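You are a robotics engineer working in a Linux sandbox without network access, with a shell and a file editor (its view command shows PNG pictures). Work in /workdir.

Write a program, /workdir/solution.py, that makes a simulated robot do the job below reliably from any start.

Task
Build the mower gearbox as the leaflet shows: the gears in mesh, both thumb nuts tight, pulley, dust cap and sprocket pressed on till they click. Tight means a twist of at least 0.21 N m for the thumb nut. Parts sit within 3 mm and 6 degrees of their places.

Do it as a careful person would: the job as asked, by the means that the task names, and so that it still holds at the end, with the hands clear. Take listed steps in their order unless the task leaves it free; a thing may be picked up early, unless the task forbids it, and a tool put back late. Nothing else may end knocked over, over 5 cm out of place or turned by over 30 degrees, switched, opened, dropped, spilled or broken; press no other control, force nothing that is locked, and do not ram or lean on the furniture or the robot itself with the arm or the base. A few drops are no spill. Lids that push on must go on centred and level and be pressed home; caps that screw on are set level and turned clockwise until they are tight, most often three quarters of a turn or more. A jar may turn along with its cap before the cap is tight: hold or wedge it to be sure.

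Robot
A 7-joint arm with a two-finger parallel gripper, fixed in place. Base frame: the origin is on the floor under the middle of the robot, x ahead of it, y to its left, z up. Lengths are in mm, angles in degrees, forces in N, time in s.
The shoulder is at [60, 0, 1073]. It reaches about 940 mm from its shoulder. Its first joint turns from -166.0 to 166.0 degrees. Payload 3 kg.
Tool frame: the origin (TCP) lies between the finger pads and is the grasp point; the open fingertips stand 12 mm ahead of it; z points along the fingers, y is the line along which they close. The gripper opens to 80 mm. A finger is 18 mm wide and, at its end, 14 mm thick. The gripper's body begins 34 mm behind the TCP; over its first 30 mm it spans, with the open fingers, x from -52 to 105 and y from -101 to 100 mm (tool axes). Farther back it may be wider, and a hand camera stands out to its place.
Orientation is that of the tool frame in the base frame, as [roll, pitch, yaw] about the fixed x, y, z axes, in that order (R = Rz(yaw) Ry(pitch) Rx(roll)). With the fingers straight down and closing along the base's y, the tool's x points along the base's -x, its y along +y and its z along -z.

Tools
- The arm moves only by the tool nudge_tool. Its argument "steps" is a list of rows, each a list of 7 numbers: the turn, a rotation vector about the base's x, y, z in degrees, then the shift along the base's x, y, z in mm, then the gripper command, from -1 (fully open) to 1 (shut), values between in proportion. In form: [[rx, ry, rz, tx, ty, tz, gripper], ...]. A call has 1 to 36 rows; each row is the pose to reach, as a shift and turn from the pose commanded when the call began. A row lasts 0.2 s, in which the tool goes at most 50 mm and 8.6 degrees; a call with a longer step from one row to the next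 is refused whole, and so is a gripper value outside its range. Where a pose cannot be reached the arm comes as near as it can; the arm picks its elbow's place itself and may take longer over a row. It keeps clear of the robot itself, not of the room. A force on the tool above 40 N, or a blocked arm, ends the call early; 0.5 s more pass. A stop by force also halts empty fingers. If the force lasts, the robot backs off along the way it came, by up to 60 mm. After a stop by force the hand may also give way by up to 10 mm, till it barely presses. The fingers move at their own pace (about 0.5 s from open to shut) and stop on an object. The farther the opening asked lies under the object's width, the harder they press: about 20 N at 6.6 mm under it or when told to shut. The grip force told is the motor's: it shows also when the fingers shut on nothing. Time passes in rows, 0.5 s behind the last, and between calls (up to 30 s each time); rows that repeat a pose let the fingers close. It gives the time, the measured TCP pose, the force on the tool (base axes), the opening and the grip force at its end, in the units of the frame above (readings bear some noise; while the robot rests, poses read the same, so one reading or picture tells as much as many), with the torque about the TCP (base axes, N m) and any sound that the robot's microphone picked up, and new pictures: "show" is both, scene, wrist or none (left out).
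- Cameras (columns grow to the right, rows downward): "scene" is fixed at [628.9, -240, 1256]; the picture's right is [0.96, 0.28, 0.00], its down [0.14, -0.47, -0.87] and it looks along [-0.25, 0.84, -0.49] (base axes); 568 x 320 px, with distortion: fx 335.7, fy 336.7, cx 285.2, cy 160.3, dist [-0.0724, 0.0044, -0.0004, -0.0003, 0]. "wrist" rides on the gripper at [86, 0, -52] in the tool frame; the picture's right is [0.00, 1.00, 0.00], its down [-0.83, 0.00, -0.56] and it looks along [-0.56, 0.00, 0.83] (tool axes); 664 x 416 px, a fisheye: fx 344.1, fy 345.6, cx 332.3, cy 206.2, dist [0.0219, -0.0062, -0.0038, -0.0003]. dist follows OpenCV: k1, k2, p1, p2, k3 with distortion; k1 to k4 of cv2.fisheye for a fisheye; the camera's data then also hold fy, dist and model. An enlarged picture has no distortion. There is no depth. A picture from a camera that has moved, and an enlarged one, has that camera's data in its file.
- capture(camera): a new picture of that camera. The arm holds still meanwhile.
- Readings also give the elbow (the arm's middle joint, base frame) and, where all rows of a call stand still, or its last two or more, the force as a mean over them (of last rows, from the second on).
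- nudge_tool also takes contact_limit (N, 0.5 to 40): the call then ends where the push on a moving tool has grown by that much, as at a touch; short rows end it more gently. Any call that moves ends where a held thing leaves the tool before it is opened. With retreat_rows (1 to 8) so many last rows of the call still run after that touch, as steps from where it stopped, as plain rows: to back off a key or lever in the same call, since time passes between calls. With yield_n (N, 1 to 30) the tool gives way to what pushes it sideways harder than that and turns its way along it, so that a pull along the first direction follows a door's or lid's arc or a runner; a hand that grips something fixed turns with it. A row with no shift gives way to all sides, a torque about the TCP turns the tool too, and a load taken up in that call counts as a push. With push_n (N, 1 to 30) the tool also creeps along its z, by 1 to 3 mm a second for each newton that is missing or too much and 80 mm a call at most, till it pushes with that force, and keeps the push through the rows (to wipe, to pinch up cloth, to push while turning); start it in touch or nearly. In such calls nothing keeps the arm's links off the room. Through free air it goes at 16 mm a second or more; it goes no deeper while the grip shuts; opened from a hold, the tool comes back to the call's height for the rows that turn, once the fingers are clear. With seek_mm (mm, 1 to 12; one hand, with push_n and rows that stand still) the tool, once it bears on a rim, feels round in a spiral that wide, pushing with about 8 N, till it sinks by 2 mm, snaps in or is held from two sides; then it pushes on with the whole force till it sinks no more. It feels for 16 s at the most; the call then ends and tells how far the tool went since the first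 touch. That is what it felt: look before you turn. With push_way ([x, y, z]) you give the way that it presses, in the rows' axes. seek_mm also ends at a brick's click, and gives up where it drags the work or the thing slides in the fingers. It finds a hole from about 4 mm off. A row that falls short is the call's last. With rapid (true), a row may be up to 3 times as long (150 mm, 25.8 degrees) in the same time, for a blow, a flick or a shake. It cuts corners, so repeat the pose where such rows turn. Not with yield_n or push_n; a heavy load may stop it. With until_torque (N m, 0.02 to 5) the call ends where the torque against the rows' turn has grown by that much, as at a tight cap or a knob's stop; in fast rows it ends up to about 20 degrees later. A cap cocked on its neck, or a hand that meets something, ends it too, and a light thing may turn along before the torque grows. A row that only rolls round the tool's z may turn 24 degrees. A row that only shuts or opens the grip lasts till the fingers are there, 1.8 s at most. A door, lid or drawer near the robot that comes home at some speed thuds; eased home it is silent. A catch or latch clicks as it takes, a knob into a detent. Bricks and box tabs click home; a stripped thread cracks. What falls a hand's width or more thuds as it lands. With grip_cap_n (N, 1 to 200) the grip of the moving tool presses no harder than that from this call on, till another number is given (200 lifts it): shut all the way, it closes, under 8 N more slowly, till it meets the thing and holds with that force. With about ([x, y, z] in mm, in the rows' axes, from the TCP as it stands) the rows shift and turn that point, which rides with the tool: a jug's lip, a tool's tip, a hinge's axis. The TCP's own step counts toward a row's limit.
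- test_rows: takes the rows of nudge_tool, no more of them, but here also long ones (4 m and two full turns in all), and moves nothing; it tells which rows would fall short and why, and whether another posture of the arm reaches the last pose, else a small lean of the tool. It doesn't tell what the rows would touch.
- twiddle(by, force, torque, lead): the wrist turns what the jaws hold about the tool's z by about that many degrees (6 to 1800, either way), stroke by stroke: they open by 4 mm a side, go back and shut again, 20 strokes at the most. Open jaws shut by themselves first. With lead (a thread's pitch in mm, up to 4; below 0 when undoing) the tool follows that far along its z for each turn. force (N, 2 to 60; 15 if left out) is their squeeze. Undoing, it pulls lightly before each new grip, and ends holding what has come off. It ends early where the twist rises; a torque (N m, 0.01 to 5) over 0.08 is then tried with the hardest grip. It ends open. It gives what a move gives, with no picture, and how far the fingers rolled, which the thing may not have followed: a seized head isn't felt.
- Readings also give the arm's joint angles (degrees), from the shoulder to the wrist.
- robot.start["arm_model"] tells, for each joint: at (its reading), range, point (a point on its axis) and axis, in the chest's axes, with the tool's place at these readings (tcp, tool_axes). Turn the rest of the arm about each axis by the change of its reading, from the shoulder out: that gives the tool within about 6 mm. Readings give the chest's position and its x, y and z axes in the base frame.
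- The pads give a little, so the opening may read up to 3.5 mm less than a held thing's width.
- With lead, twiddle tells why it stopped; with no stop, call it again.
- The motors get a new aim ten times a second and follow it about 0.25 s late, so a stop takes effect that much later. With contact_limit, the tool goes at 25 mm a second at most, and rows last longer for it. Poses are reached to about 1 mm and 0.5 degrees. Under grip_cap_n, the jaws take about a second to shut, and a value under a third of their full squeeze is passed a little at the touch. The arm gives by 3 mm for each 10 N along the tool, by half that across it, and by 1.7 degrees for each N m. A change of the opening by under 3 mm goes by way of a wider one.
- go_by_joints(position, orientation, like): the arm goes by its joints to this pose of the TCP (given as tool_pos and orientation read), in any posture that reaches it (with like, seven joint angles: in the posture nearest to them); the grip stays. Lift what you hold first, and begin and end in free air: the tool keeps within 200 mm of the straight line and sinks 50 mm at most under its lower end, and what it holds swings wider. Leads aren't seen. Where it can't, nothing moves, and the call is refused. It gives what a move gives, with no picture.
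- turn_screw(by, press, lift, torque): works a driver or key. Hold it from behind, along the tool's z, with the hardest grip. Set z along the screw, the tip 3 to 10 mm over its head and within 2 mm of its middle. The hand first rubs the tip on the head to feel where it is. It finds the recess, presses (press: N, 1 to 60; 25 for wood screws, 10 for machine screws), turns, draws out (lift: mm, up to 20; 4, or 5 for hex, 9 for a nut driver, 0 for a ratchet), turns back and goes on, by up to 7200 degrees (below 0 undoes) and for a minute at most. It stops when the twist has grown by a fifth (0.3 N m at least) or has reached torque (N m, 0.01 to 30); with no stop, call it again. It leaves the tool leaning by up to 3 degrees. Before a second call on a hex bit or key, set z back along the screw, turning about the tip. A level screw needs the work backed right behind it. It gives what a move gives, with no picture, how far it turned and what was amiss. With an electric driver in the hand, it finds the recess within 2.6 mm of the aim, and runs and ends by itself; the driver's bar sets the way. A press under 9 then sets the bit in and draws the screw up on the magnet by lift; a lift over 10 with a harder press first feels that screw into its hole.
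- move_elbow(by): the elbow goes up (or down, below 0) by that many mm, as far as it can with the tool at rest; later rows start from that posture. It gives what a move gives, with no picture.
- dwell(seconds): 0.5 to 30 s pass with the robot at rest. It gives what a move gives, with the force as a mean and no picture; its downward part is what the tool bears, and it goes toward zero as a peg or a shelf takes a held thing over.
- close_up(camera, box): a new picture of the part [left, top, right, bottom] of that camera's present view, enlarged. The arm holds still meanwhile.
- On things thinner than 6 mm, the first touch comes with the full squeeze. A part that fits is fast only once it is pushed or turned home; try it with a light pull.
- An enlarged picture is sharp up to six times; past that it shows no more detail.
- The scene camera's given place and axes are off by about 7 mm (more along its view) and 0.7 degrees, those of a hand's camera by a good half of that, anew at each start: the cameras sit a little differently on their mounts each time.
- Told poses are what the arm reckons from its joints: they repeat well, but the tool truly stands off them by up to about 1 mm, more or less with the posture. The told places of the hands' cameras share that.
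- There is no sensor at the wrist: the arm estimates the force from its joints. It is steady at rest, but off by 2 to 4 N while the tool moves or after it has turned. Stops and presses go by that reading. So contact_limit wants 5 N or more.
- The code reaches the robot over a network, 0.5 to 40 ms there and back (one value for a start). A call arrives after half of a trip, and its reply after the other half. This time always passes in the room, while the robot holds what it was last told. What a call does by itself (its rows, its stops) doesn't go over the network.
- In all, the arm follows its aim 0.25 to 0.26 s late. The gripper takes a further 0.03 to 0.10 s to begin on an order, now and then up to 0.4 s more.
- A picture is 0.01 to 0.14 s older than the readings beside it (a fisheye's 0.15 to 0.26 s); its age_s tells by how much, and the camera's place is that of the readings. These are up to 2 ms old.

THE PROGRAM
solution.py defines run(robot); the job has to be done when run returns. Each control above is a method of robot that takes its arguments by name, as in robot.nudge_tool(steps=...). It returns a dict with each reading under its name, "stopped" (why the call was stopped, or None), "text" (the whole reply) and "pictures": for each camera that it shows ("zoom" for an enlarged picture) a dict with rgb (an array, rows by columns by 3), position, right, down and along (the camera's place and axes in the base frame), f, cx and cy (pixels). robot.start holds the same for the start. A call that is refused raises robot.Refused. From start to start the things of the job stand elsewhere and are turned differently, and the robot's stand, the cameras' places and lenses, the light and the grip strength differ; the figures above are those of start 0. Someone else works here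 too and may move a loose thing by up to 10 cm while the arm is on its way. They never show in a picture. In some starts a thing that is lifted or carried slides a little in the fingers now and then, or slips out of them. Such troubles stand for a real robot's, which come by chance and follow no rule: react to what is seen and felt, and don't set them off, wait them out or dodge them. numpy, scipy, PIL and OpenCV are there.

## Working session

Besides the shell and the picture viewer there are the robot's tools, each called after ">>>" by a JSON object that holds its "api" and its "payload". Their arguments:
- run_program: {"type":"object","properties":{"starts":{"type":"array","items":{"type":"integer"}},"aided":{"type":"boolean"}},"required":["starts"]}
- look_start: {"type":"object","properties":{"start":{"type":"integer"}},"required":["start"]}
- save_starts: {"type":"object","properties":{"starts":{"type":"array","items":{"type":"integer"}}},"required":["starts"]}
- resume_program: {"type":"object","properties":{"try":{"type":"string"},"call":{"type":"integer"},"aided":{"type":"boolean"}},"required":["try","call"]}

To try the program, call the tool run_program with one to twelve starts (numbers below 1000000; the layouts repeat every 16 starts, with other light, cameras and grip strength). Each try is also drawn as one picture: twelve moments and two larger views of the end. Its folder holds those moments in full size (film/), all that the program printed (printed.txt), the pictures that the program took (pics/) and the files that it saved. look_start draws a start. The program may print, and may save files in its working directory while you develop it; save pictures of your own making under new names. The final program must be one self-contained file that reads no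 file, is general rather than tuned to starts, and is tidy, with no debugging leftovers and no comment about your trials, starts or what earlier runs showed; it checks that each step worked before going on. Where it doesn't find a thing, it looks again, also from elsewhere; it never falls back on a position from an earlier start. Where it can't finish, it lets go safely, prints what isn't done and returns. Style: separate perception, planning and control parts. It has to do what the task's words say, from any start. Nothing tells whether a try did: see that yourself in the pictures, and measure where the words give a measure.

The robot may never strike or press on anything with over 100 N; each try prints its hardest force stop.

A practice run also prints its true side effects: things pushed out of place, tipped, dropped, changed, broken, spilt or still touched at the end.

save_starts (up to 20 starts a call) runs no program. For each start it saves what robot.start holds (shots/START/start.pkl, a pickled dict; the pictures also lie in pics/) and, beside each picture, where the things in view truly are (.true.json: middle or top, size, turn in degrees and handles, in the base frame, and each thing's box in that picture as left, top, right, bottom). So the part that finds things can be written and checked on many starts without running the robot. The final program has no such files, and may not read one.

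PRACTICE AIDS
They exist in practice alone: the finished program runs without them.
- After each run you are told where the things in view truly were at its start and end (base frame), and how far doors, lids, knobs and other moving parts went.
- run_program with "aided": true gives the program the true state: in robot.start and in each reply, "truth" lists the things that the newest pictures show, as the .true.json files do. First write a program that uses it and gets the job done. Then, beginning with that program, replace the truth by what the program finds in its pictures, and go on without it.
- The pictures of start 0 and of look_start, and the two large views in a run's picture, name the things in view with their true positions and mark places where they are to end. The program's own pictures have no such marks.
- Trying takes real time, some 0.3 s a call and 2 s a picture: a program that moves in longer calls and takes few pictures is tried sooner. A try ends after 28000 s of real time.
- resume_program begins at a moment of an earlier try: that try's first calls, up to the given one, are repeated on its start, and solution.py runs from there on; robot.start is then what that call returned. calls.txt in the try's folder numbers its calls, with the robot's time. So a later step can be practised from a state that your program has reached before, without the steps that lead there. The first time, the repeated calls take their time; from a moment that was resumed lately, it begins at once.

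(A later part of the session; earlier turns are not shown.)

View /workdir/v/scenes_a.png

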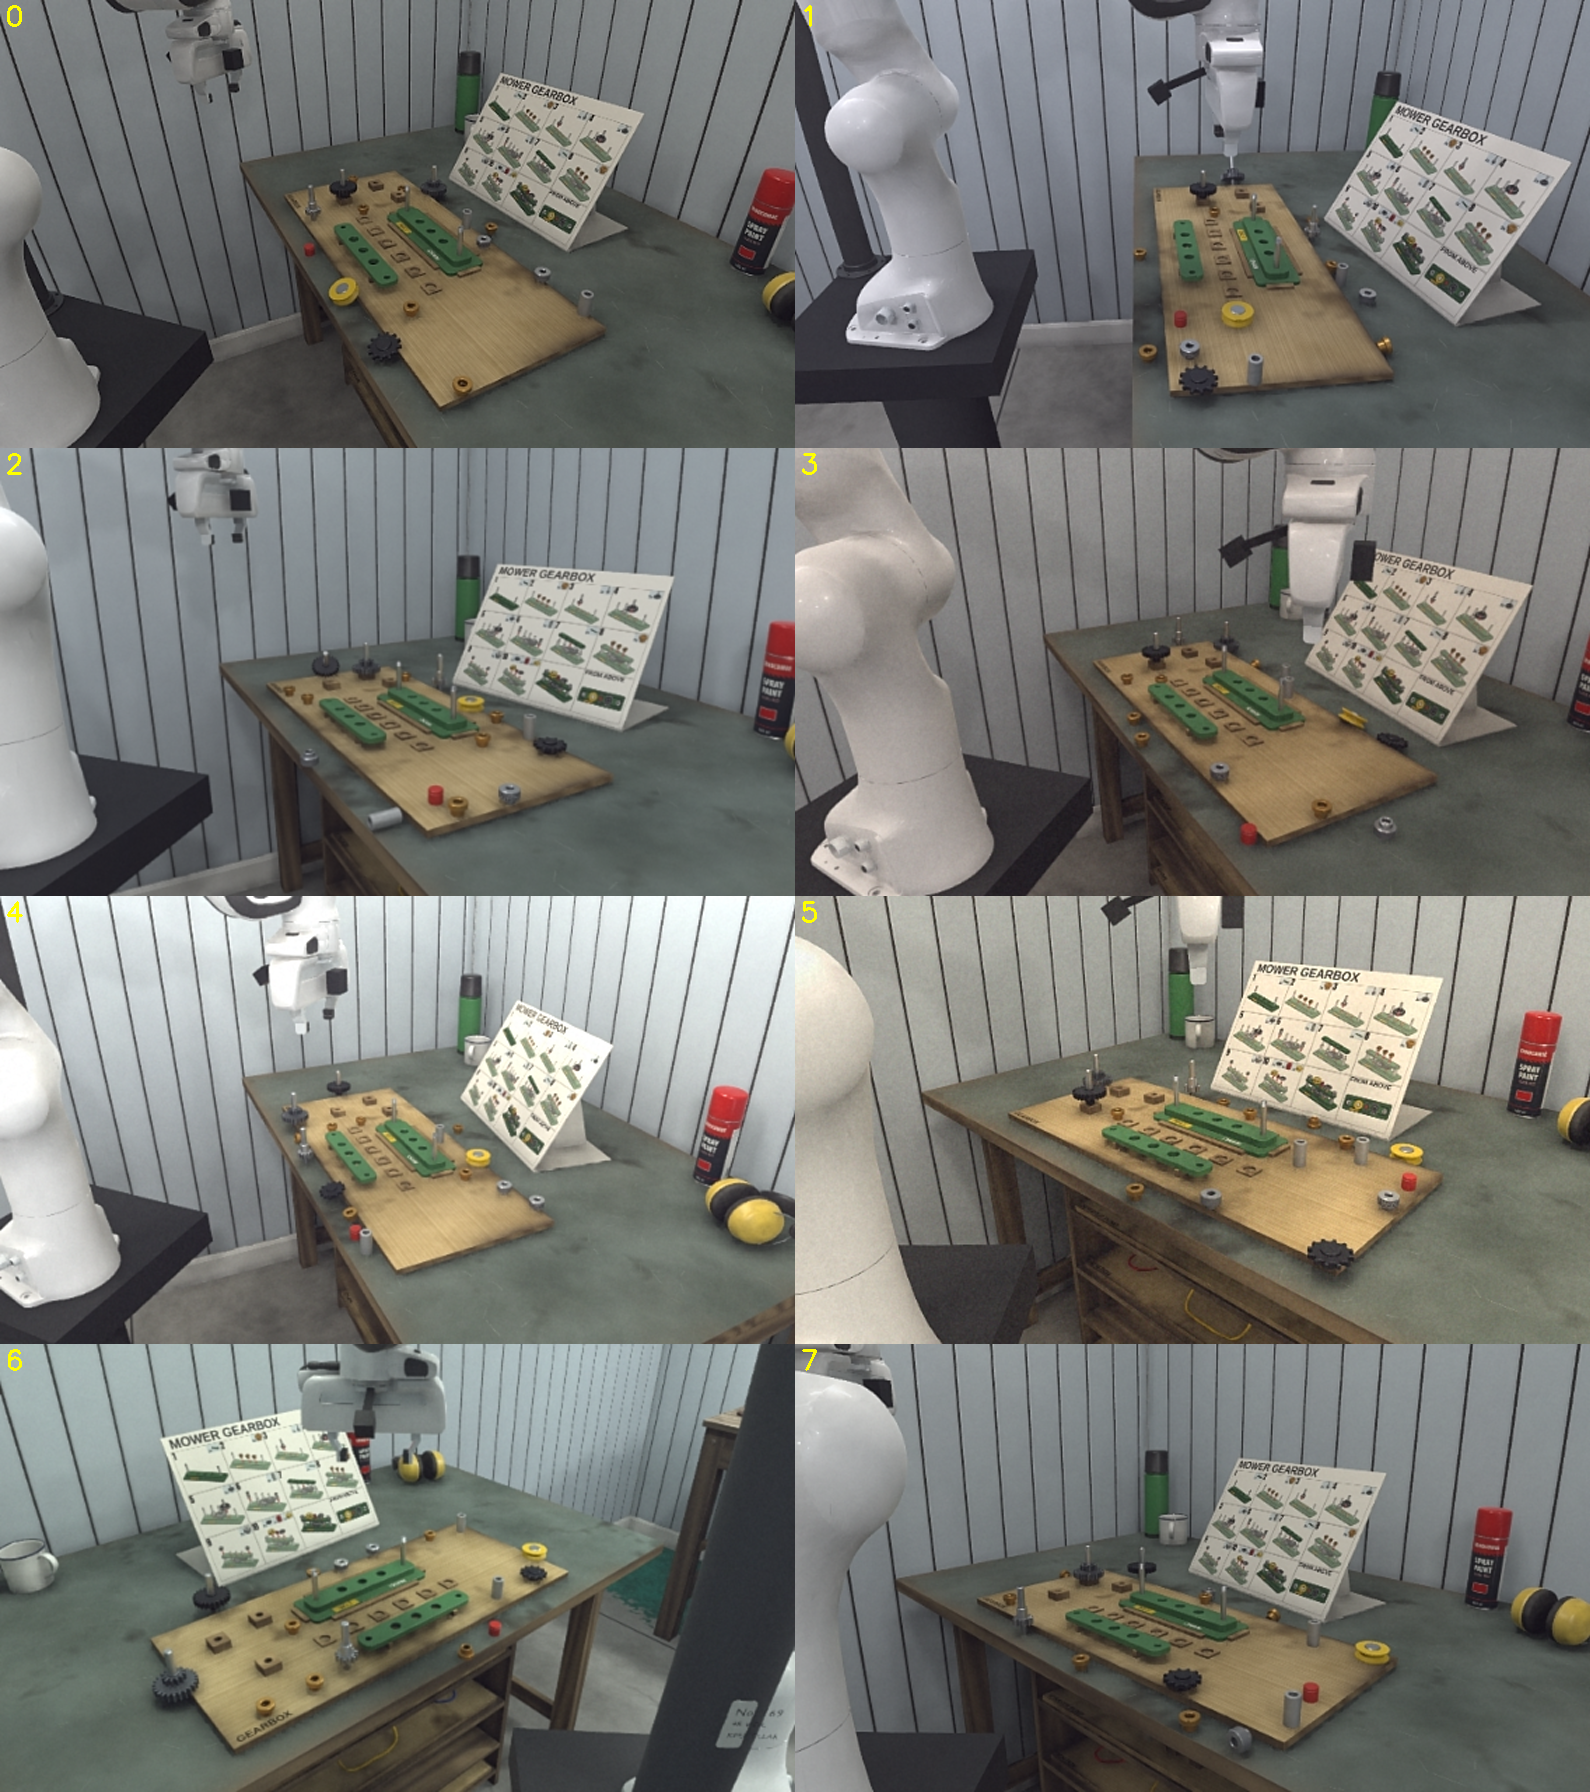

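View /workdir/v/scenes_b.png

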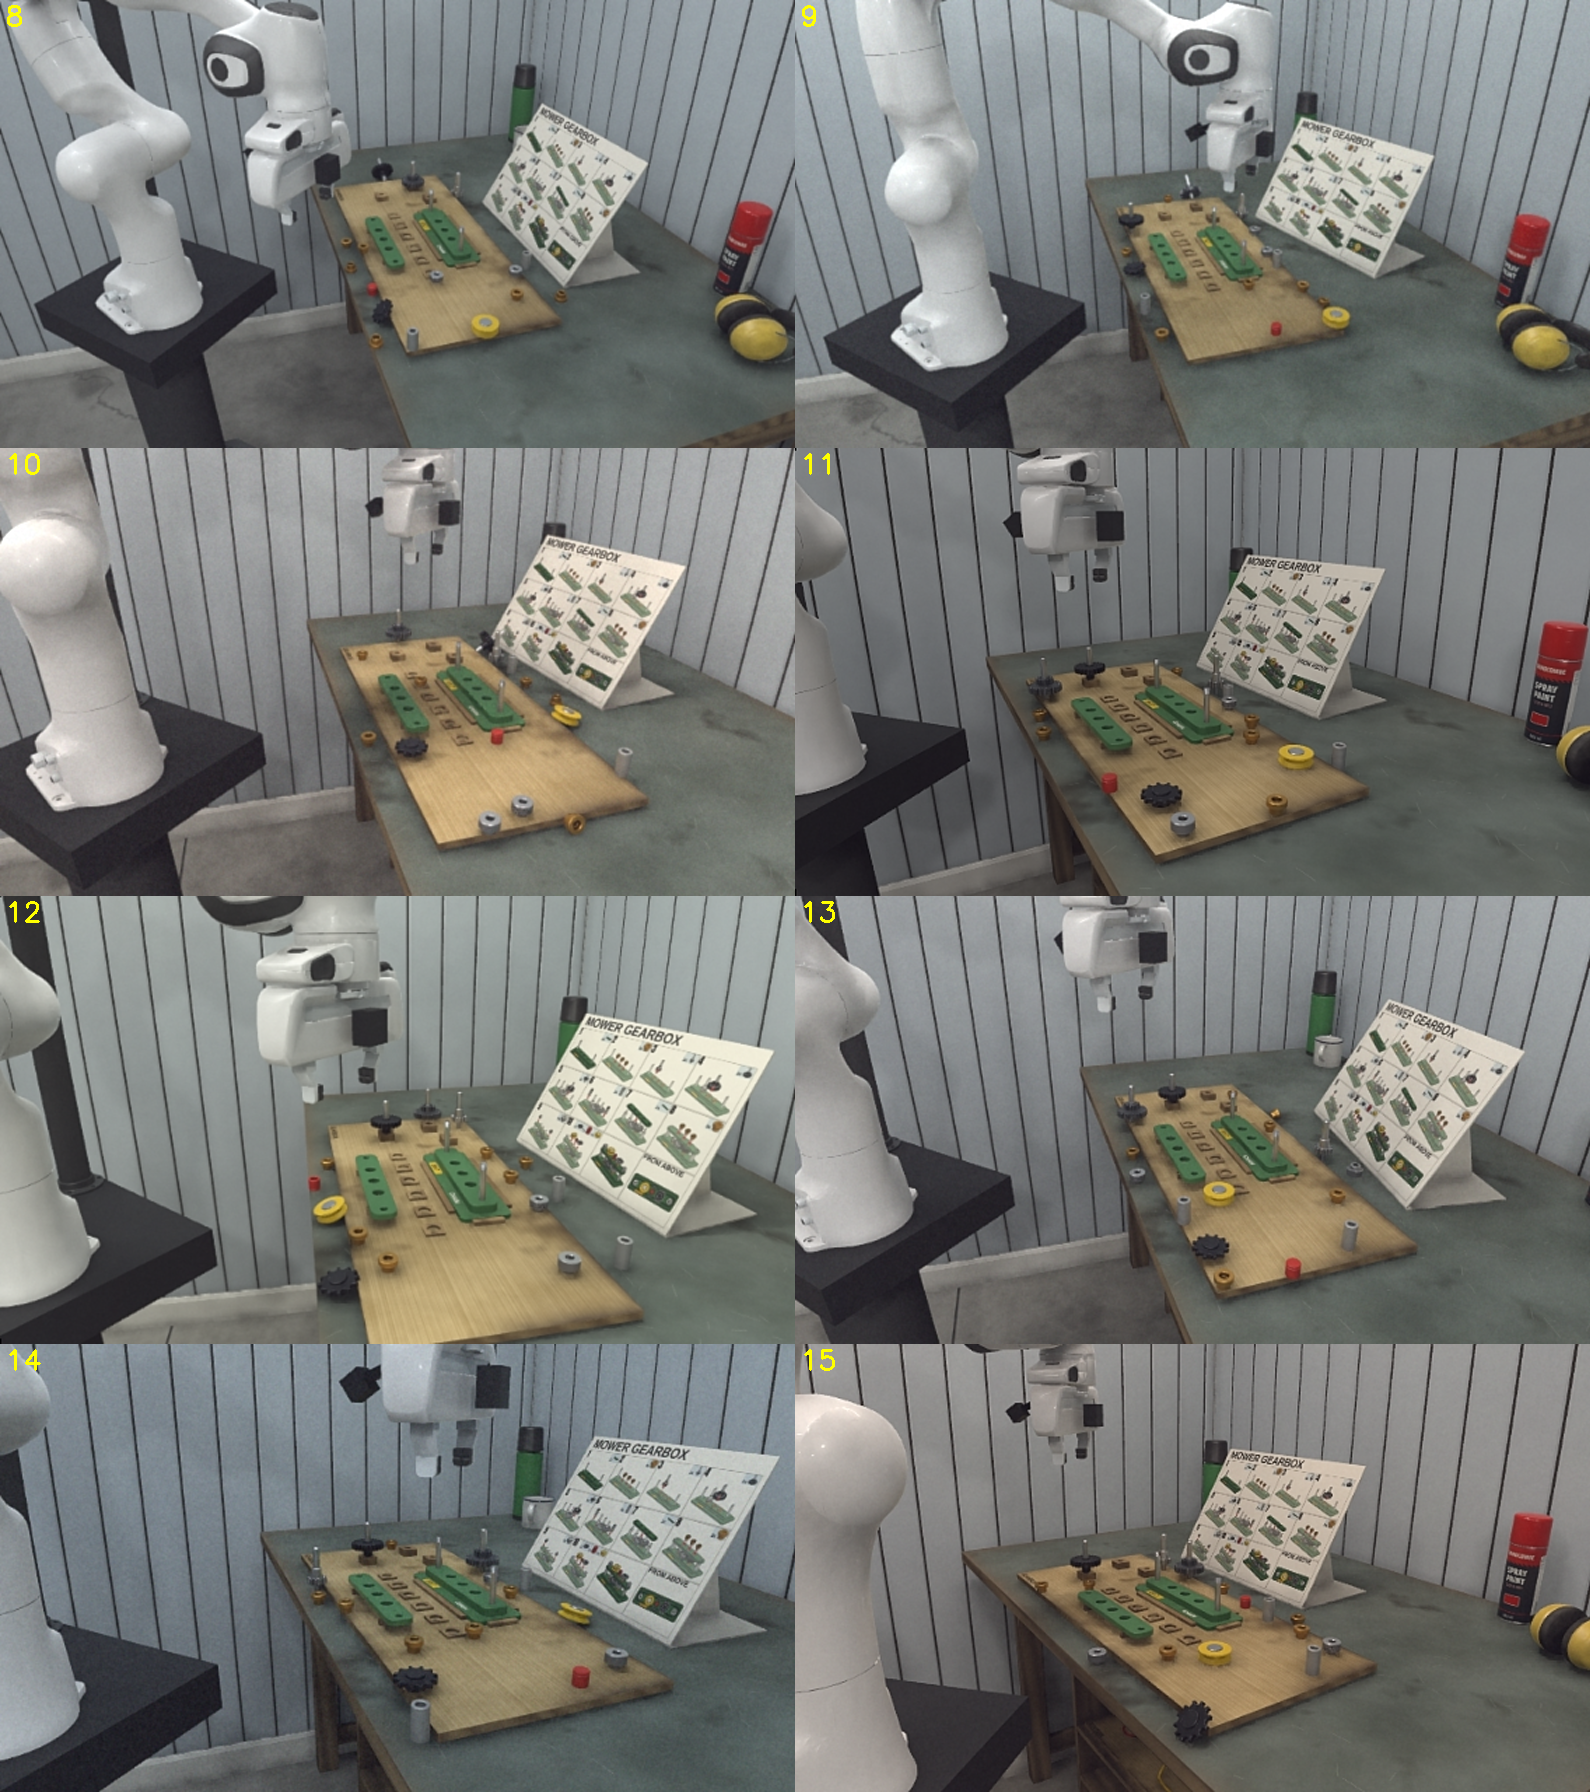

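```bash
cd /workdir; cat > solution.py <<'EOF'
import numpy as np, cv2, pickle
from scipy.spatial.transform import Rotation as Rot
def sv(name, p):
    cv2.imwrite(name+'.png', p['rgb'][:,:,::-1])
def run(robot):
    s = robot.start
    print({k:v for k,v in s.items() if k not in ('pictures','arm_model','text')})
    r = robot.close_up(camera='scene', box=[375,65,568,235])
    print(r['text']); print({k:(v if k!='rgb' else v.shape) for k,v in r['pictures']['zoom'].items()})
    sv('leaf_scene', r['pictures']['zoom'])
    r = robot.nudge_tool(steps=[[0,-5*i,0,15*i,25*i,-5*i,-1] for i in range(1,6)], show='both')
    print(r['text']); print(r.keys())
    r = robot.close_up(camera='wrist', box=[166,104,498,312])
    print(r['text']); print({k:(v if k!='rgb' else v.shape) for k,v in r['pictures']['zoom'].items()})
    r = robot.test_rows(steps=[[0,0,90,0,0,0,-1],[0,0,180,0,0,0,-1],[0,0,180,500,0,0,-1]])
    print(r)
EOF
```

```text
(no output)
```

>>> {"api": "run_program", "payload": {"starts": [1], "aided": true}}

```text
start 1: the program ran to its end; ended at 2 s after 4 calls; force stops 0; side effects: none; picture: runs/003_start1/film.png
truly, at the start (base frame, mm): flanged bush middle [379.0, 158.0, 749.0], turned -78.0 degrees; flanged bush middle [763.0, 271.0, 749.0], turned -123.0 degrees; flanged bush middle [547.0, 311.0, 763.0], turned -138.0 degrees; flanged bush middle [388.0, -140.0, 749.0], turned -106.0 degrees; flanged bush middle [736.0, 72.0, 751.0], turned 152.0 degrees; flanged bush middle [735.0, -161.0, 751.0], turned 41.0 degrees; pinion shaft middle [737.0, 196.0, 782.0], turned -58.0 degrees; double gear shaft middle [627.0, 545.0, 777.0], turned 124.0 degrees; large gear shaft middle [530.0, 385.0, 796.0], turned -90.0 degrees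; pillar middle [528.0, -214.0, 774.0], turned -151.0 degrees; pillar middle [739.0, 28.0, 760.0], turned 69.0 degrees; bridge plate middle [470.0, 140.0, 771.0], turned -90.0 degrees; thumb nut middle [447.0, -155.0, 764.0], turned 146.0 degrees; thumb nut middle [764.0, -31.0, 750.0], turned -77.0 degrees; belt pulley middle [530.0, -75.0, 764.0], turned -90.0 degrees; dust cap middle [440.0, -79.0, 764.0], turned 102.0 degrees
truly, at the end (base frame, mm): flanged bush middle [379.0, 158.0, 749.0], turned -78.0 degrees; flanged bush middle [763.0, 271.0, 749.0], turned -123.0 degrees; flanged bush middle [547.0, 311.0, 763.0], turned -138.0 degrees; flanged bush middle [388.0, -140.0, 749.0], turned -106.0 degrees; flanged bush middle [736.0, 72.0, 751.0], turned 152.0 degrees; flanged bush middle [735.0, -161.0, 751.0], turned 41.0 degrees; pinion shaft middle [737.0, 196.0, 782.0], turned -58.0 degrees; double gear shaft middle [627.0, 545.0, 777.0], turned 124.0 degrees; large gear shaft middle [530.0, 385.0, 796.0], turned -90.0 degrees; pillar middle [528.0, -214.0, 774.0], turned -151.0 degrees; pillar middle [739.0, 28.0, 760.0], turned 69.0 degrees; bridge plate middle [470.0, 140.0, 771.0], turned -90.0 degrees; thumb nut middle [447.0, -155.0, 764.0], turned 146.0 degrees; thumb nut middle [764.0, -31.0, 750.0], turned -77.0 degrees; belt pulley middle [530.0, -75.0, 764.0], turned -90.0 degrees; dust cap middle [440.0, -79.0, 764.0], turned 102.0 degrees
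0 degrees; no clear posture reaches the last pose from here)', 'would fall short': 'row 3 (row 3: the arm is stretched; short by 340.0 mm and 0.0 degrees; no clear posture reaches the last pose from here)', 'truth': [{'name': 'flanged bush', 'centre': [379.0, 158.0, 749.0], 'size': [26.0, 26.0, 18.0], 'yaw': -78.0, 'tilt': 0, 'foot_top_z': [740.0, 758.0]}, {'name': 'flanged bush', 'centre': [763.0, 271.0, 749.0], 'size': [26.0, 26.0, 18.0], 'yaw': -123.0, 'tilt': 0, 'foot_top_z': [740.0, 758.0]}, {'name': 'flanged bush', 'centre': [547.0, 311.0, 763.0], 'size': [26.0, 26.0, 18.0], 'yaw': -138.0, 'tilt': 0, 'foot_top_z': [754.0, 772.0]}, {'name': 'flanged bush', 'centre': [388.0, -140.0, 749.0], 'size': [26.0, 26.0, 18.0], 'yaw': -106.0, 'tilt': 0, 'foot_top_z': [740.0, 758.0]}, {'name': 'flanged bush', 'centre': [736.0, 72.0, 751.0], 'size': [26.0, 26.0, 18.0], 'yaw': 152.0, 'tilt': 13, 'foot_top_z': [738.0, 763.0]}, {'name': 'flanged bush', 'centre': [735.0, -161.0, 751.0], 'size': [26.0, 26.0, 18.0], 'yaw': 41.0, 'tilt': 73, 'foot_top_z': [734.0, 769.0]}, {'name': 'pinion shaft', 'centre': [737.0, 196.0, 782.0], 'size': [35.0, 35.0, 84.0], 'yaw': -58.0, 'tilt': 0, 'foot_top_z': [740.0, 824.0]}, {'name': 'double gear shaft', 'centre': [627.0, 545.0, 777.0], 'size': [64.0, 64.0, 84.0], 'yaw': 124.0, 'tilt': 34, 'foot_top_z': [718.0, 837.0]}, {'name': 'large gear shaft', 'centre': [530.0, 385.0, 796.0], 'size': [64.0, 64.0, 84.0], 'yaw': -90.0, 'tilt': 0, 'foot_top_z': [754.0, 838.0]}, {'name': 'pillar', 'centre': [528.0, -214.0, 774.0], 'size': [20.0, 19.0, 40.0], 'yaw': -151.0, 'tilt': 0, 'foot_top_z': [754.0, 794.0]}, {'name': 'pillar', 'centre': [739.0, 28.0, 760.0], 'size': [20.0, 19.0, 40.0], 'yaw': 69.0, 'tilt': 0, 'foot_top_z': [740.0, 780.0]}, {'name': 'bridge plate',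 'centre': [470.0, 140.0, 771.0], 'size': [230.0, 40.0, 10.0], 'yaw': -90.0, 'tilt': 0, 'foot_top_z': [766.0, 776.0]}, {'name': 'thumb nut', 'centre': [447.0, -155.0, 764.0], 'size': [28.0, 28.0, 20.0], 'yaw': 146.0, 'tilt': 0, 'foot_top_z': [754.0, 774.0]}, {'name': 'thumb nut', 'centre': [764.0, -31.0, 750.0], 'size': [28.0, 28.0, 20.0], 'yaw': -77.0, 'tilt': 0, 'foot_top_z': [740.0, 760.0]}, {'name': 'belt pulley', 'centre': [530.0, -75.0, 764.0], 'size': [50.0, 49.0, 20.0], 'yaw': -90.0, 'tilt': 0, 'foot_top_z': [754.0, 774.0]}, {'name': 'dust cap', 'centre': [440.0, -79.0, 764.0], 'size': [20.0, 20.0, 20.0], 'yaw': 102.0, 'tilt': 0, 'foot_top_z': [754.0, 774.0]}], 'pictures': {}}
```

```bash
cd /workdir; ls -R runs/003_start1; cut -c1-700 runs/003_start1/printed.txt; cat runs/003_start1/calls.txt | cut -c1-300
```

```text
runs/003_start1:
calls.txt
film
film.png
leaf_scene.png
pics
printed.txt
solution.py

runs/003_start1/film:
00_0s.png
01_0s.png
02_0s.png
03_2s.png
04_2s.png
05_2s.png
06_2s.png
07_2s.png
08_2s.png
09_2s.png
10_2s.png
11_2s.png

runs/003_start1/pics:
000_scene.json
000_scene.png
000_wrist.json
000_wrist.png
001_zoom.json
001_zoom.png
002_scene.json
002_scene.png
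002_wrist.json
002_wrist.png
003_zoom.json
003_zoom.png
{'stopped': None, 'time': 0.0, 'tool_pos': [511.3, -13.3, 1031.8], 'orientation': [180.0, 0.0, -180.0], 'ft_force': [0.0, 0.0, 0.0], 'moment': [0.0, 0.0, 0.0], 'grip_width': 80.0, 'grip_force': 0.0, 'joint angles': [-0.3, -13.7, -1.4, 140.0, -0.4, 53.6, -1.3], 'elbow': [64.8, -1.8, 1399.8], 'chest position': [-0.0, 0.0, 1072.9], 'chest axes': [[1.0, 0.0, 0.0], [0.0, 1.0, 0.0], [0.0, 0.0, 1.0]], 'truth': [{'name': 'flanged bush', 'centre': [379.0, 158.0, 749.0], 'size': [26.0, 26.0, 18.0], 'yaw': -78.0, 'tilt': 0, 'foot_top_z': [740.0, 758.0]}, {'name': 'flanged bush', 'centre': [763.0, 271.0, 749.0], 'size': [26.0, 26.0, 18.0], 'yaw': -123.0, 'tilt': 0, 'foot_top_z': [740.0, 758.0]}, {'name'
1.79 times; it has an f, cx and cy of its own
{'position': array([ 388.3, -724.4, 1236.3]), 'right': array([ 0.9948, -0.1017,  0.    ]), 'down': array([-0.0444, -0.4345, -0.8996]), 'along': array([ 0.0915,  0.8949, -0.4367]), 'f': 652.8, 'cx': 22.8, 'cy': 178.8, 'age_s': 0.1, 'rgb': (319, 568, 3)}
time: 1.6
tool_pos: [586.8, 112.6, 1007.6]
orientation: [-179.9, 25.0, 179.8]
ft_force: [-1.7, -0.7, 0.5]
moment: [-0.05, -0.49, -0.17]
grip_width: 80.0
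grip_force: 0.0
joint angles: [1.5, -4.4, 10.1, 142.8, -14.5, 17.6, 24.9]
elbow: [117.1, 15.9, 1394.1]
joints allow a turn about the tool's z of: [100.0, -230.0]
chest position: [-0.1, 0.0, 1072.9]
chest axes: [[1.0, 0.0, 0.0], [0.0, 1.0, 0.0], [0.0, 0.0, 1.0]]
dict_keys(['stopped', 'text', 'time', 'tool_pos', 'orientation', 'ft_force', 'moment', 'grip_width', 'grip_force', 'joint angles', 'elbow', "joints allow a turn about the tool's z of", 'chest position', 'chest axes', 'truth', 'pictures'])
1.79 times; it has an f, cx and cy of its own
{'position': array([ 485.8,  112.1, 1018.2]), 'right': array([ 0.0052,  1.    , -0.0014]), 'down': array([ 0.513 , -0.0014,  0.8584]), 'along': array([ 0.8583, -0.0053, -0.513 ]), 'f': 616.4, 'cx': 332.5, 'cy': 328.0, 'age_s': 0.152, 'rgb': (664, 664, 3)}
{'stopped': None, 'text': 'would fall short: row 3 (row 3: the arm is stretched; short by 340.0 mm and 0.0 degrees; no clear posture reaches the last pose from here)', 'would fall short': 'row 3 (row 3: the arm is stretched; short by 340.0 mm and 0.0 degrees; no clear posture reaches the last pose from here)', 'truth': [{'name': 'flanged bush', 'centre': [379.0, 158.0, 749.0], 'size': [26.0, 26.0, 18.0], 'yaw': -78.0, 'tilt': 0, 'foot_top_z': [740.0, 758.0]}, {'name': 'flanged bush', 'centre': [763.0, 271.0, 749.0], 'size': [26.0, 26.0, 18.0], 'yaw': -123.0, 'tilt': 0, 'foot_top_z': [740.0, 758.0]}, {'name': 'flanged bush', 'centre': [547.0, 311.0, 763.0], 'size': [26.0, 26.0, 18.0], 'yaw': 
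1 0.1 s close_up
2 1.6 s nudge_tool
3 1.7 s close_up
4 1.7 s test_rows
```

View /workdir/runs/003_start1/leaf_scene.png

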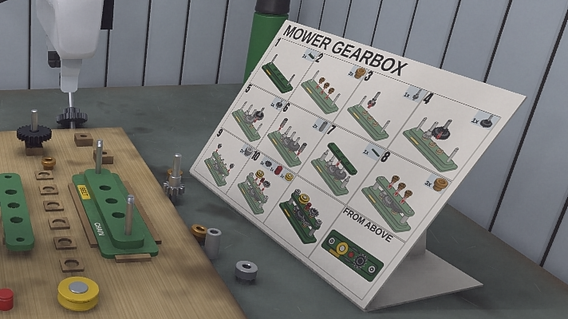

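```bash
cd /workdir; cat > base0.py <<'EOF'
import numpy as np, cv2, pickle
from scipy.spatial.transform import Rotation as Rot
def sv(name, p):
    cv2.imwrite(name+'.png', p['rgb'][:,:,::-1])
def rpy(o): return Rot.from_euler('xyz', o, degrees=True).as_matrix()
def down(yaw, lean=0):
    # tool x points (towards camera) at heading yaw ; lean tilts the fingers away from the camera side
    return Rot.from_euler('z', yaw, degrees=True).as_matrix() @ np.diag([1.,-1,-1]) @ Rot.from_euler('y', -lean, degrees=True).as_matrix()
CAMP=np.array([86.,0,-52]); CAMA=np.array([-0.56,0,0.83]); CAMA/=np.linalg.norm(CAMA)
class Arm:
    def __init__(s, robot):
        s.r=robot; s.last=robot.start; s.p=np.array(robot.start['tool_pos'],float); s.R=rpy(robot.start['orientation']); s.g=-1
        s.cam=robot.start['pictures'].get('wrist')
    def go(s,p=None,R=None,g=None,step=40,rstep=7,hold=0,**kw):
        p=s.p if p is None else np.array(p,float); R=s.R if R is None else R; g=s.g if g is None else g
        rv=Rot.from_matrix(R@s.R.T).as_rotvec(degrees=True); d=p-s.p
        n=int(max(1,np.ceil(np.linalg.norm(d)/step),np.ceil(np.linalg.norm(rv)/rstep)))
        rows=[[*(rv*i/n),*(d*i/n),g] for i in range(1,n+1)]+[[*rv,*d,g]]*hold
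        r=s.r.nudge_tool(steps=[[float(x) for x in w] for w in rows],**kw)
        s.p=p; s.R=R; s.g=g; s.last=r
        return r
    def zoom(s,pt,half,name=None):
        R=rpy(s.last['orientation']); p=np.array(s.last['tool_pos'])
        c=p+R@CAMP; a=R@CAMA; ri=R[:,1]; dn=np.cross(a,ri)
        v=np.array(pt)-c; x,y,z=v@ri,v@dn,v@a
        th=np.arctan2(np.hypot(x,y),z); k=344.1*th/max(np.hypot(x,y),1e-9)
        u,w=332+x*k,208+y*k
        r=s.r.close_up(camera='wrist',box=[int(u-half),int(w-half),int(u+half),int(w+half)])
        z=r['pictures']['zoom']
        print(name,r['text'],{k:(v if k!='rgb' else v.shape) for k,v in z.items()})
        if name: sv(name,z)
        return z
EOF
cat base0.py > solution.py; cat >> solution.py <<'EOF'
def run(robot):
    a=Arm(robot)
    a.go([680,140,1010],down(180,22),show='both')
    print(a.last['text'])
    for j,y in enumerate([150,208,266]):
      for i,x in enumerate([240,300,360,420]):
        pass
    r=robot.close_up(camera='wrist',box=[132,8,532,408]); sv('all',r['pictures']['zoom'])
    for j,(y0,y1) in enumerate([(60,210),(200,350)]):
      for i,(x0,x1) in enumerate([(130,280),(260,410),(390,540)]):
        r=robot.close_up(camera='wrist',box=[x0,y0,x1,y1]); sv(f'z{j}{i}',r['pictures']['zoom']); print(r['text'],{k:(v if k!='rgb' else v.shape) for k,v in r['pictures']['zoom'].items()})
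EOF
```

```text
(no output)
```

>>> {"api": "run_program", "payload": {"starts": [1]}}

```text
start 1: the program ran to its end; ended at 2 s after 8 calls; force stops 0; side effects: none; picture: runs/004_start1/film.png
truly, at the start (base frame, mm): flanged bush middle [379.0, 158.0, 749.0], turned -78.0 degrees; flanged bush middle [763.0, 271.0, 749.0], turned -123.0 degrees; flanged bush middle [547.0, 311.0, 763.0], turned -138.0 degrees; flanged bush middle [388.0, -140.0, 749.0], turned -106.0 degrees; flanged bush middle [736.0, 72.0, 751.0], turned 152.0 degrees; flanged bush middle [735.0, -161.0, 751.0], turned 41.0 degrees; pinion shaft middle [737.0, 196.0, 782.0], turned -58.0 degrees; double gear shaft middle [627.0, 545.0, 777.0], turned 124.0 degrees; large gear shaft middle [530.0, 385.0, 796.0], turned -90.0 degrees; pillar middle [528.0, -214.0, 774.0], turned -151.0 degrees; pillar middle [739.0, 28.0, 760.0], turned 69.0 degrees; bridge plate middle [470.0, 140.0, 771.0], turned -90.0 degrees; thumb nut middle [447.0, -155.0, 764.0], turned 146.0 degrees; thumb nut middle [764.0, -31.0, 750.0], turned -77.0 degrees; belt pulley middle [530.0, -75.0, 764.0], turned -90.0 degrees; dust cap middle [440.0, -79.0, 764.0], turned 102.0 degrees
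truly, at the end (base frame, mm): flanged bush middle [379.0, 158.0, 749.0], turned -78.0 degrees; flanged bush middle [763.0, 271.0, 749.0], turned -123.0 degrees; flanged bush middle [547.0, 311.0, 763.0], turned -138.0 degrees; flanged bush middle [388.0, -140.0, 749.0], turned -106.0 degrees; flanged bush middle [736.0, 72.0, 751.0], turned 152.0 degrees; flanged bush middle [735.0, -161.0, 751.0], turned 41.0 degrees; pinion shaft middle [737.0, 196.0, 782.0], turned -58.0 degrees; double gear shaft middle [627.0, 545.0, 777.0], turned 124.0 degrees; large gear shaft middle [530.0, 385.0, 796.0], turned -90.0 degrees; pillar middle [528.0, -214.0, 774.0], turned -151.0 degrees; pillar middle [739.0, 28.0, 760.0], turned 69.0 degrees; bridge plate middle [470.0, 140.0, 771.0], turned -90.0 degrees; thumb nut middle [447.0, -155.0, 764.0], turned 146.0 degrees; thumb nut middle [764.0, -31.0, 750.0], turned -77.0 degrees; belt pulley middle [530.0, -75.0, 764.0], turned -90.0 degrees; dust cap middle [440.0, -79.0, 764.0], turned 102.0 degrees
time: 1.8
tool_pos: [680.1, 140.6, 1010.4]
orientation: [-179.8, 21.9, 180.0]
ft_force: [-1.0, -0.8, -0.1]
moment: [-0.03, -0.27, -0.14]
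grip_width: 80.0
grip_force: 0.0
joint angles: [7.7, 10.7, 5.4, 121.4, -13.1, 27.2, 23.4]
elbow: [197.1, 25.9, 1368.1]
joints allow a turn about the tool's z of: [100.0, -240.0]
chest position: [-0.2, 0.0, 1072.9]
chest axes: [[1.0, 0.0001, 0.0002], [-0.0001, 1.0, 0.0001], [-0.0002, -0.0001, 1.0]]
3.47 times; it has an f, cx and cy of its own {'position': array([ 579.7,  140.4, 1025.8]), 'right': array([ 0.0011,  1.    , -0.0035]), 'down': array([0.5575, 0.0023, 0.8302]), 'along': array([ 0.8302, -0.0028, -0.5575]), 'f': 1195.7, 'cx': 847.1, 'cy': 629.1, 'age_s': 0.183, 'rgb': (664, 664, 3)}
4.11 times; it has an f, cx and cy of its own {'position': array([ 579.6,  140.2, 1025.8]), 'right': array([ 0.001 ,  1.    , -0.0033]), 'down': array([0.557 , 0.0021, 0.8305]), 'along': array([ 0.8305, -0.0026, -0.557 ]), 'f': 1414.1, 'cx': 319.5, 'cy': 646.5, 'age_s': 0.177, 'rgb': (664, 664, 3)}
3.42 times; it has an f, cx and cy of its own {'position': array([ 579.6,  140. , 1025.7]), 'right': array([ 9.0e-04,  1.0e+00, -3.1e-03]), 'down': array([0.5568, 0.002 , 0.8307]), 'along': array([ 0.8307, -0.0025, -0.5568]), 'f': 1177.7, 'cx': -199.6, 'cy': 627.0, 'age_s': 0.16, 'rgb': (664, 664, 3)}
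3.49 times; it has an f, cx and cy of its own {'position': array([ 579.6,  140. , 1025.7]), 'right': array([ 9.e-04,  1.e+00, -3.e-03]), 'down': array([0.5567, 0.002 , 0.8307]), 'along': array([ 0.8307, -0.0023, -0.5567]), 'f': 1199.6, 'cx': 847.7, 'cy': 43.8, 'age_s': 0.177, 'rgb': (664, 664, 3)}
4.12 times; it has an f, cx and cy of its own {'position': array([ 579.6,  139.9, 1025.7]), 'right': array([ 9.0e-04,  1.0e+00, -2.9e-03]), 'down': array([0.5565, 0.0019, 0.8308]), 'along': array([ 0.8308, -0.0023, -0.5565]), 'f': 1416.8, 'cx': 319.5, 'cy': 27.7, 'age_s': 0.171, 'rgb': (664, 664, 3)}
3.43 times; it has an f, cx and cy of its own {'position': array([ 580. ,  139.5, 1025.7]), 'right': array([ 7.0e-04,  1.0e+00, -2.5e-03]), 'down': array([0.5563, 0.0017, 0.8309]), 'along': array([ 0.8309, -0.002 , -0.5563]), 'f': 1181.4, 'cx': -200.2, 'cy': 45.8, 'age_s': 0.175, 'rgb': (664, 664, 3)}
```

View /workdir/runs/004_start1/all.png

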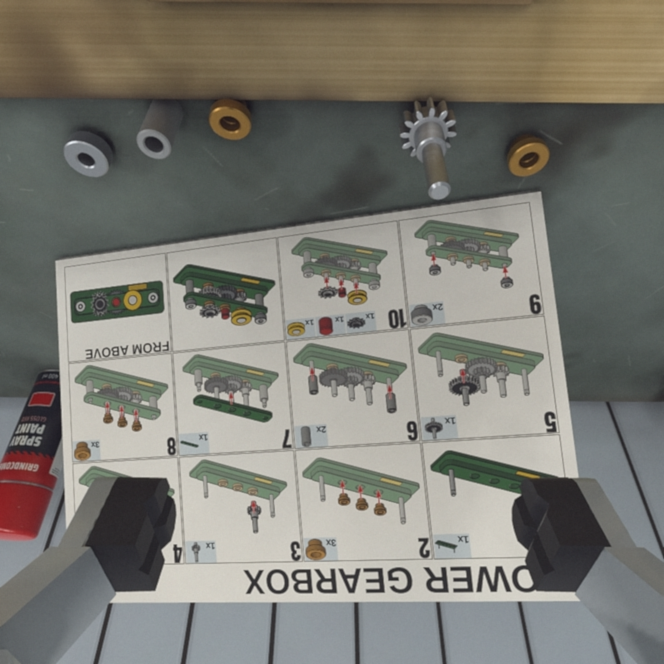

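```bash
cd /workdir; python3 -c "
import cv2,numpy as np,json
# stitch the zooms to one pinhole view, turned upright
F=1700
out=np.zeros((1200,1900,3),np.uint8)
import glob
fs=sorted(glob.glob('runs/004_start1/pics/*zoom.png'))
for f in fs:
    j=json.load(open(f[:-3]+'json')); im=cv2.imread(f)
    s=F/j['f']
    M=np.array([[s,0,950-s*j['cx']],[0,s,600-s*j['cy']]])
    w=cv2.warpAffine(im,M,(1900,1200),flags=cv2.INTER_CUBIC); m=cv2.warpAffine(np.ones(im.shape[:2],np.uint8),M,(1900,1200),flags=0)>0
    m=cv2.erode(m.astype(np.uint8),np.ones((5,5)))>0
    out[m]=w[m]
cv2.imwrite('v/leaf.png',out[::-1,::-1])
"
```

```text
(no output)
```

View /workdir/v/leaf.png

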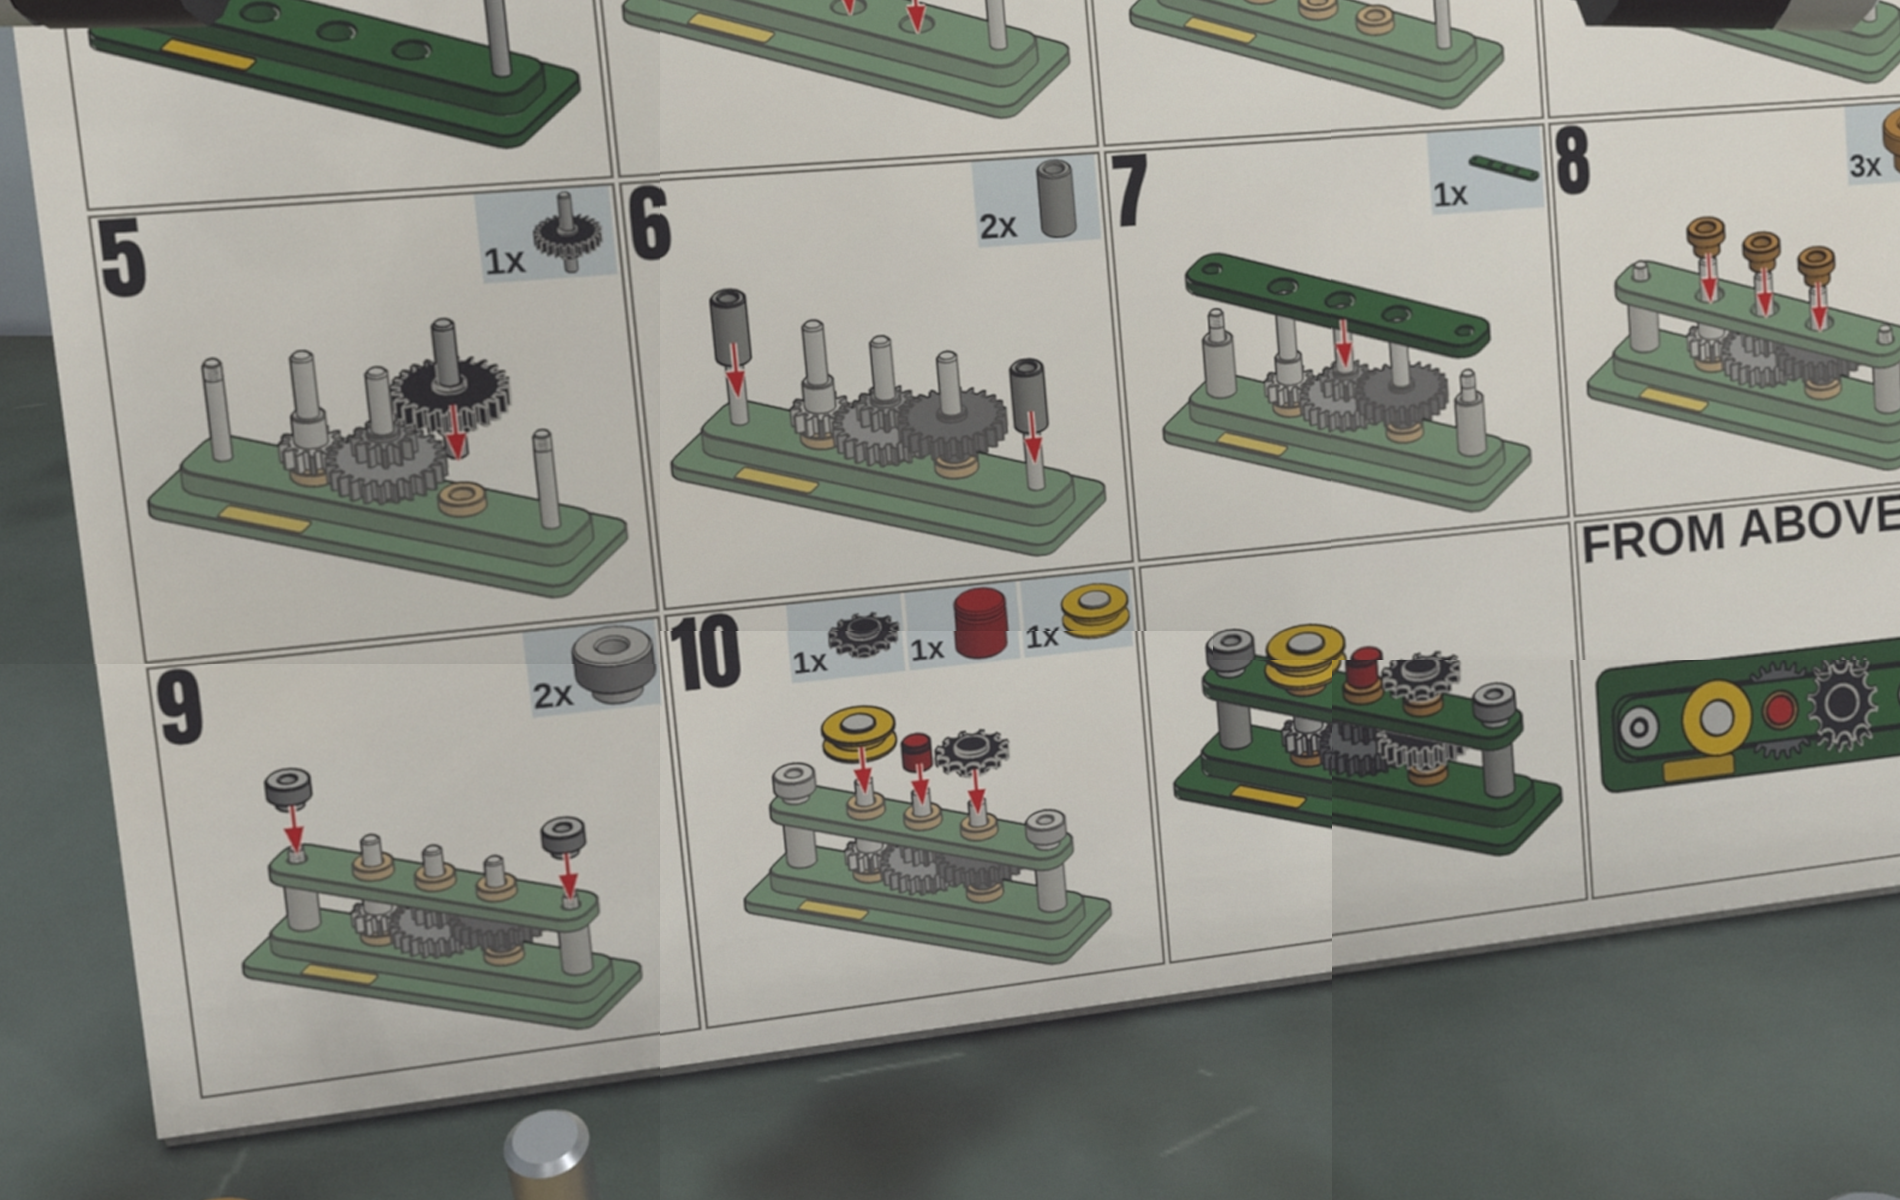

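```bash
cd /workdir
cat base0.py > solution.py; cat >> solution.py <<'EOF'
import time
def view(a,pt,yaw,elev,dist):
    # camera axis at elev degrees from vertical, aimed 8 deg above centre
    R=down(yaw,elev-34)
    al=R@CAMA; dn=np.cross(al,R[:,1]); ray=al*np.cos(.1)-dn*np.sin(.1)
    p=np.array(pt,float)-ray*dist-R@CAMP
    a.go(p,R,hold=6)
def run(robot):
    a=Arm(robot); t0=time.time()
    log=[]
    # calibration views of base
    for yaw,el,d in [(180,10,300),(180,40,300),(130,20,280),(90,30,300),(220,25,280),(250,10,300),(170,0,230)]:
        view(a,[610,140,780],yaw,el,d); t1=time.time()
        r=robot.close_up(camera='wrist',box=[172,20,492,340]); print(yaw,el,a.last['tool_pos'],a.p.round(1),a.last['joint angles'],round(t1-t0,1),round(time.time()-t1,1)); t0=time.time()
        log.append(('cal',a.last['tool_pos'],a.last['orientation'],a.last['joint angles'],r['pictures']['zoom']))
    for name,pt,half in [('bush',[547,311,763],55),('large',[530,385,796],90),('pinion',[737,196,782],90),('double',[627,545,777],90),('pillar',[528,-214,774],60),('nut',[447,-155,764],55),('pulley',[530,-75,764],60),('cap',[440,-79,764],55),('sprocket',[440,-235,764],80),('lying',[735,-161,751],55),('hole',[610,140,780],110),('stud',[610,40,810],100),('bridge',[470,80,776],110)]:
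        for k,(yaw,el,d) in enumerate([(180,5,220),(170,55,260)] if name not in('pinion','double','lying') else [(180,5,220),(200,55,280)]):
            view(a,pt,yaw,el,d)
            z=a.zoom(pt,half,f'{name}{k}')
            log.append((name,a.last['tool_pos'],a.last['orientation'],a.last['joint angles'],z))
    pickle.dump(log,open('log.pkl','wb'))
EOF
```

```text
(no output)
```

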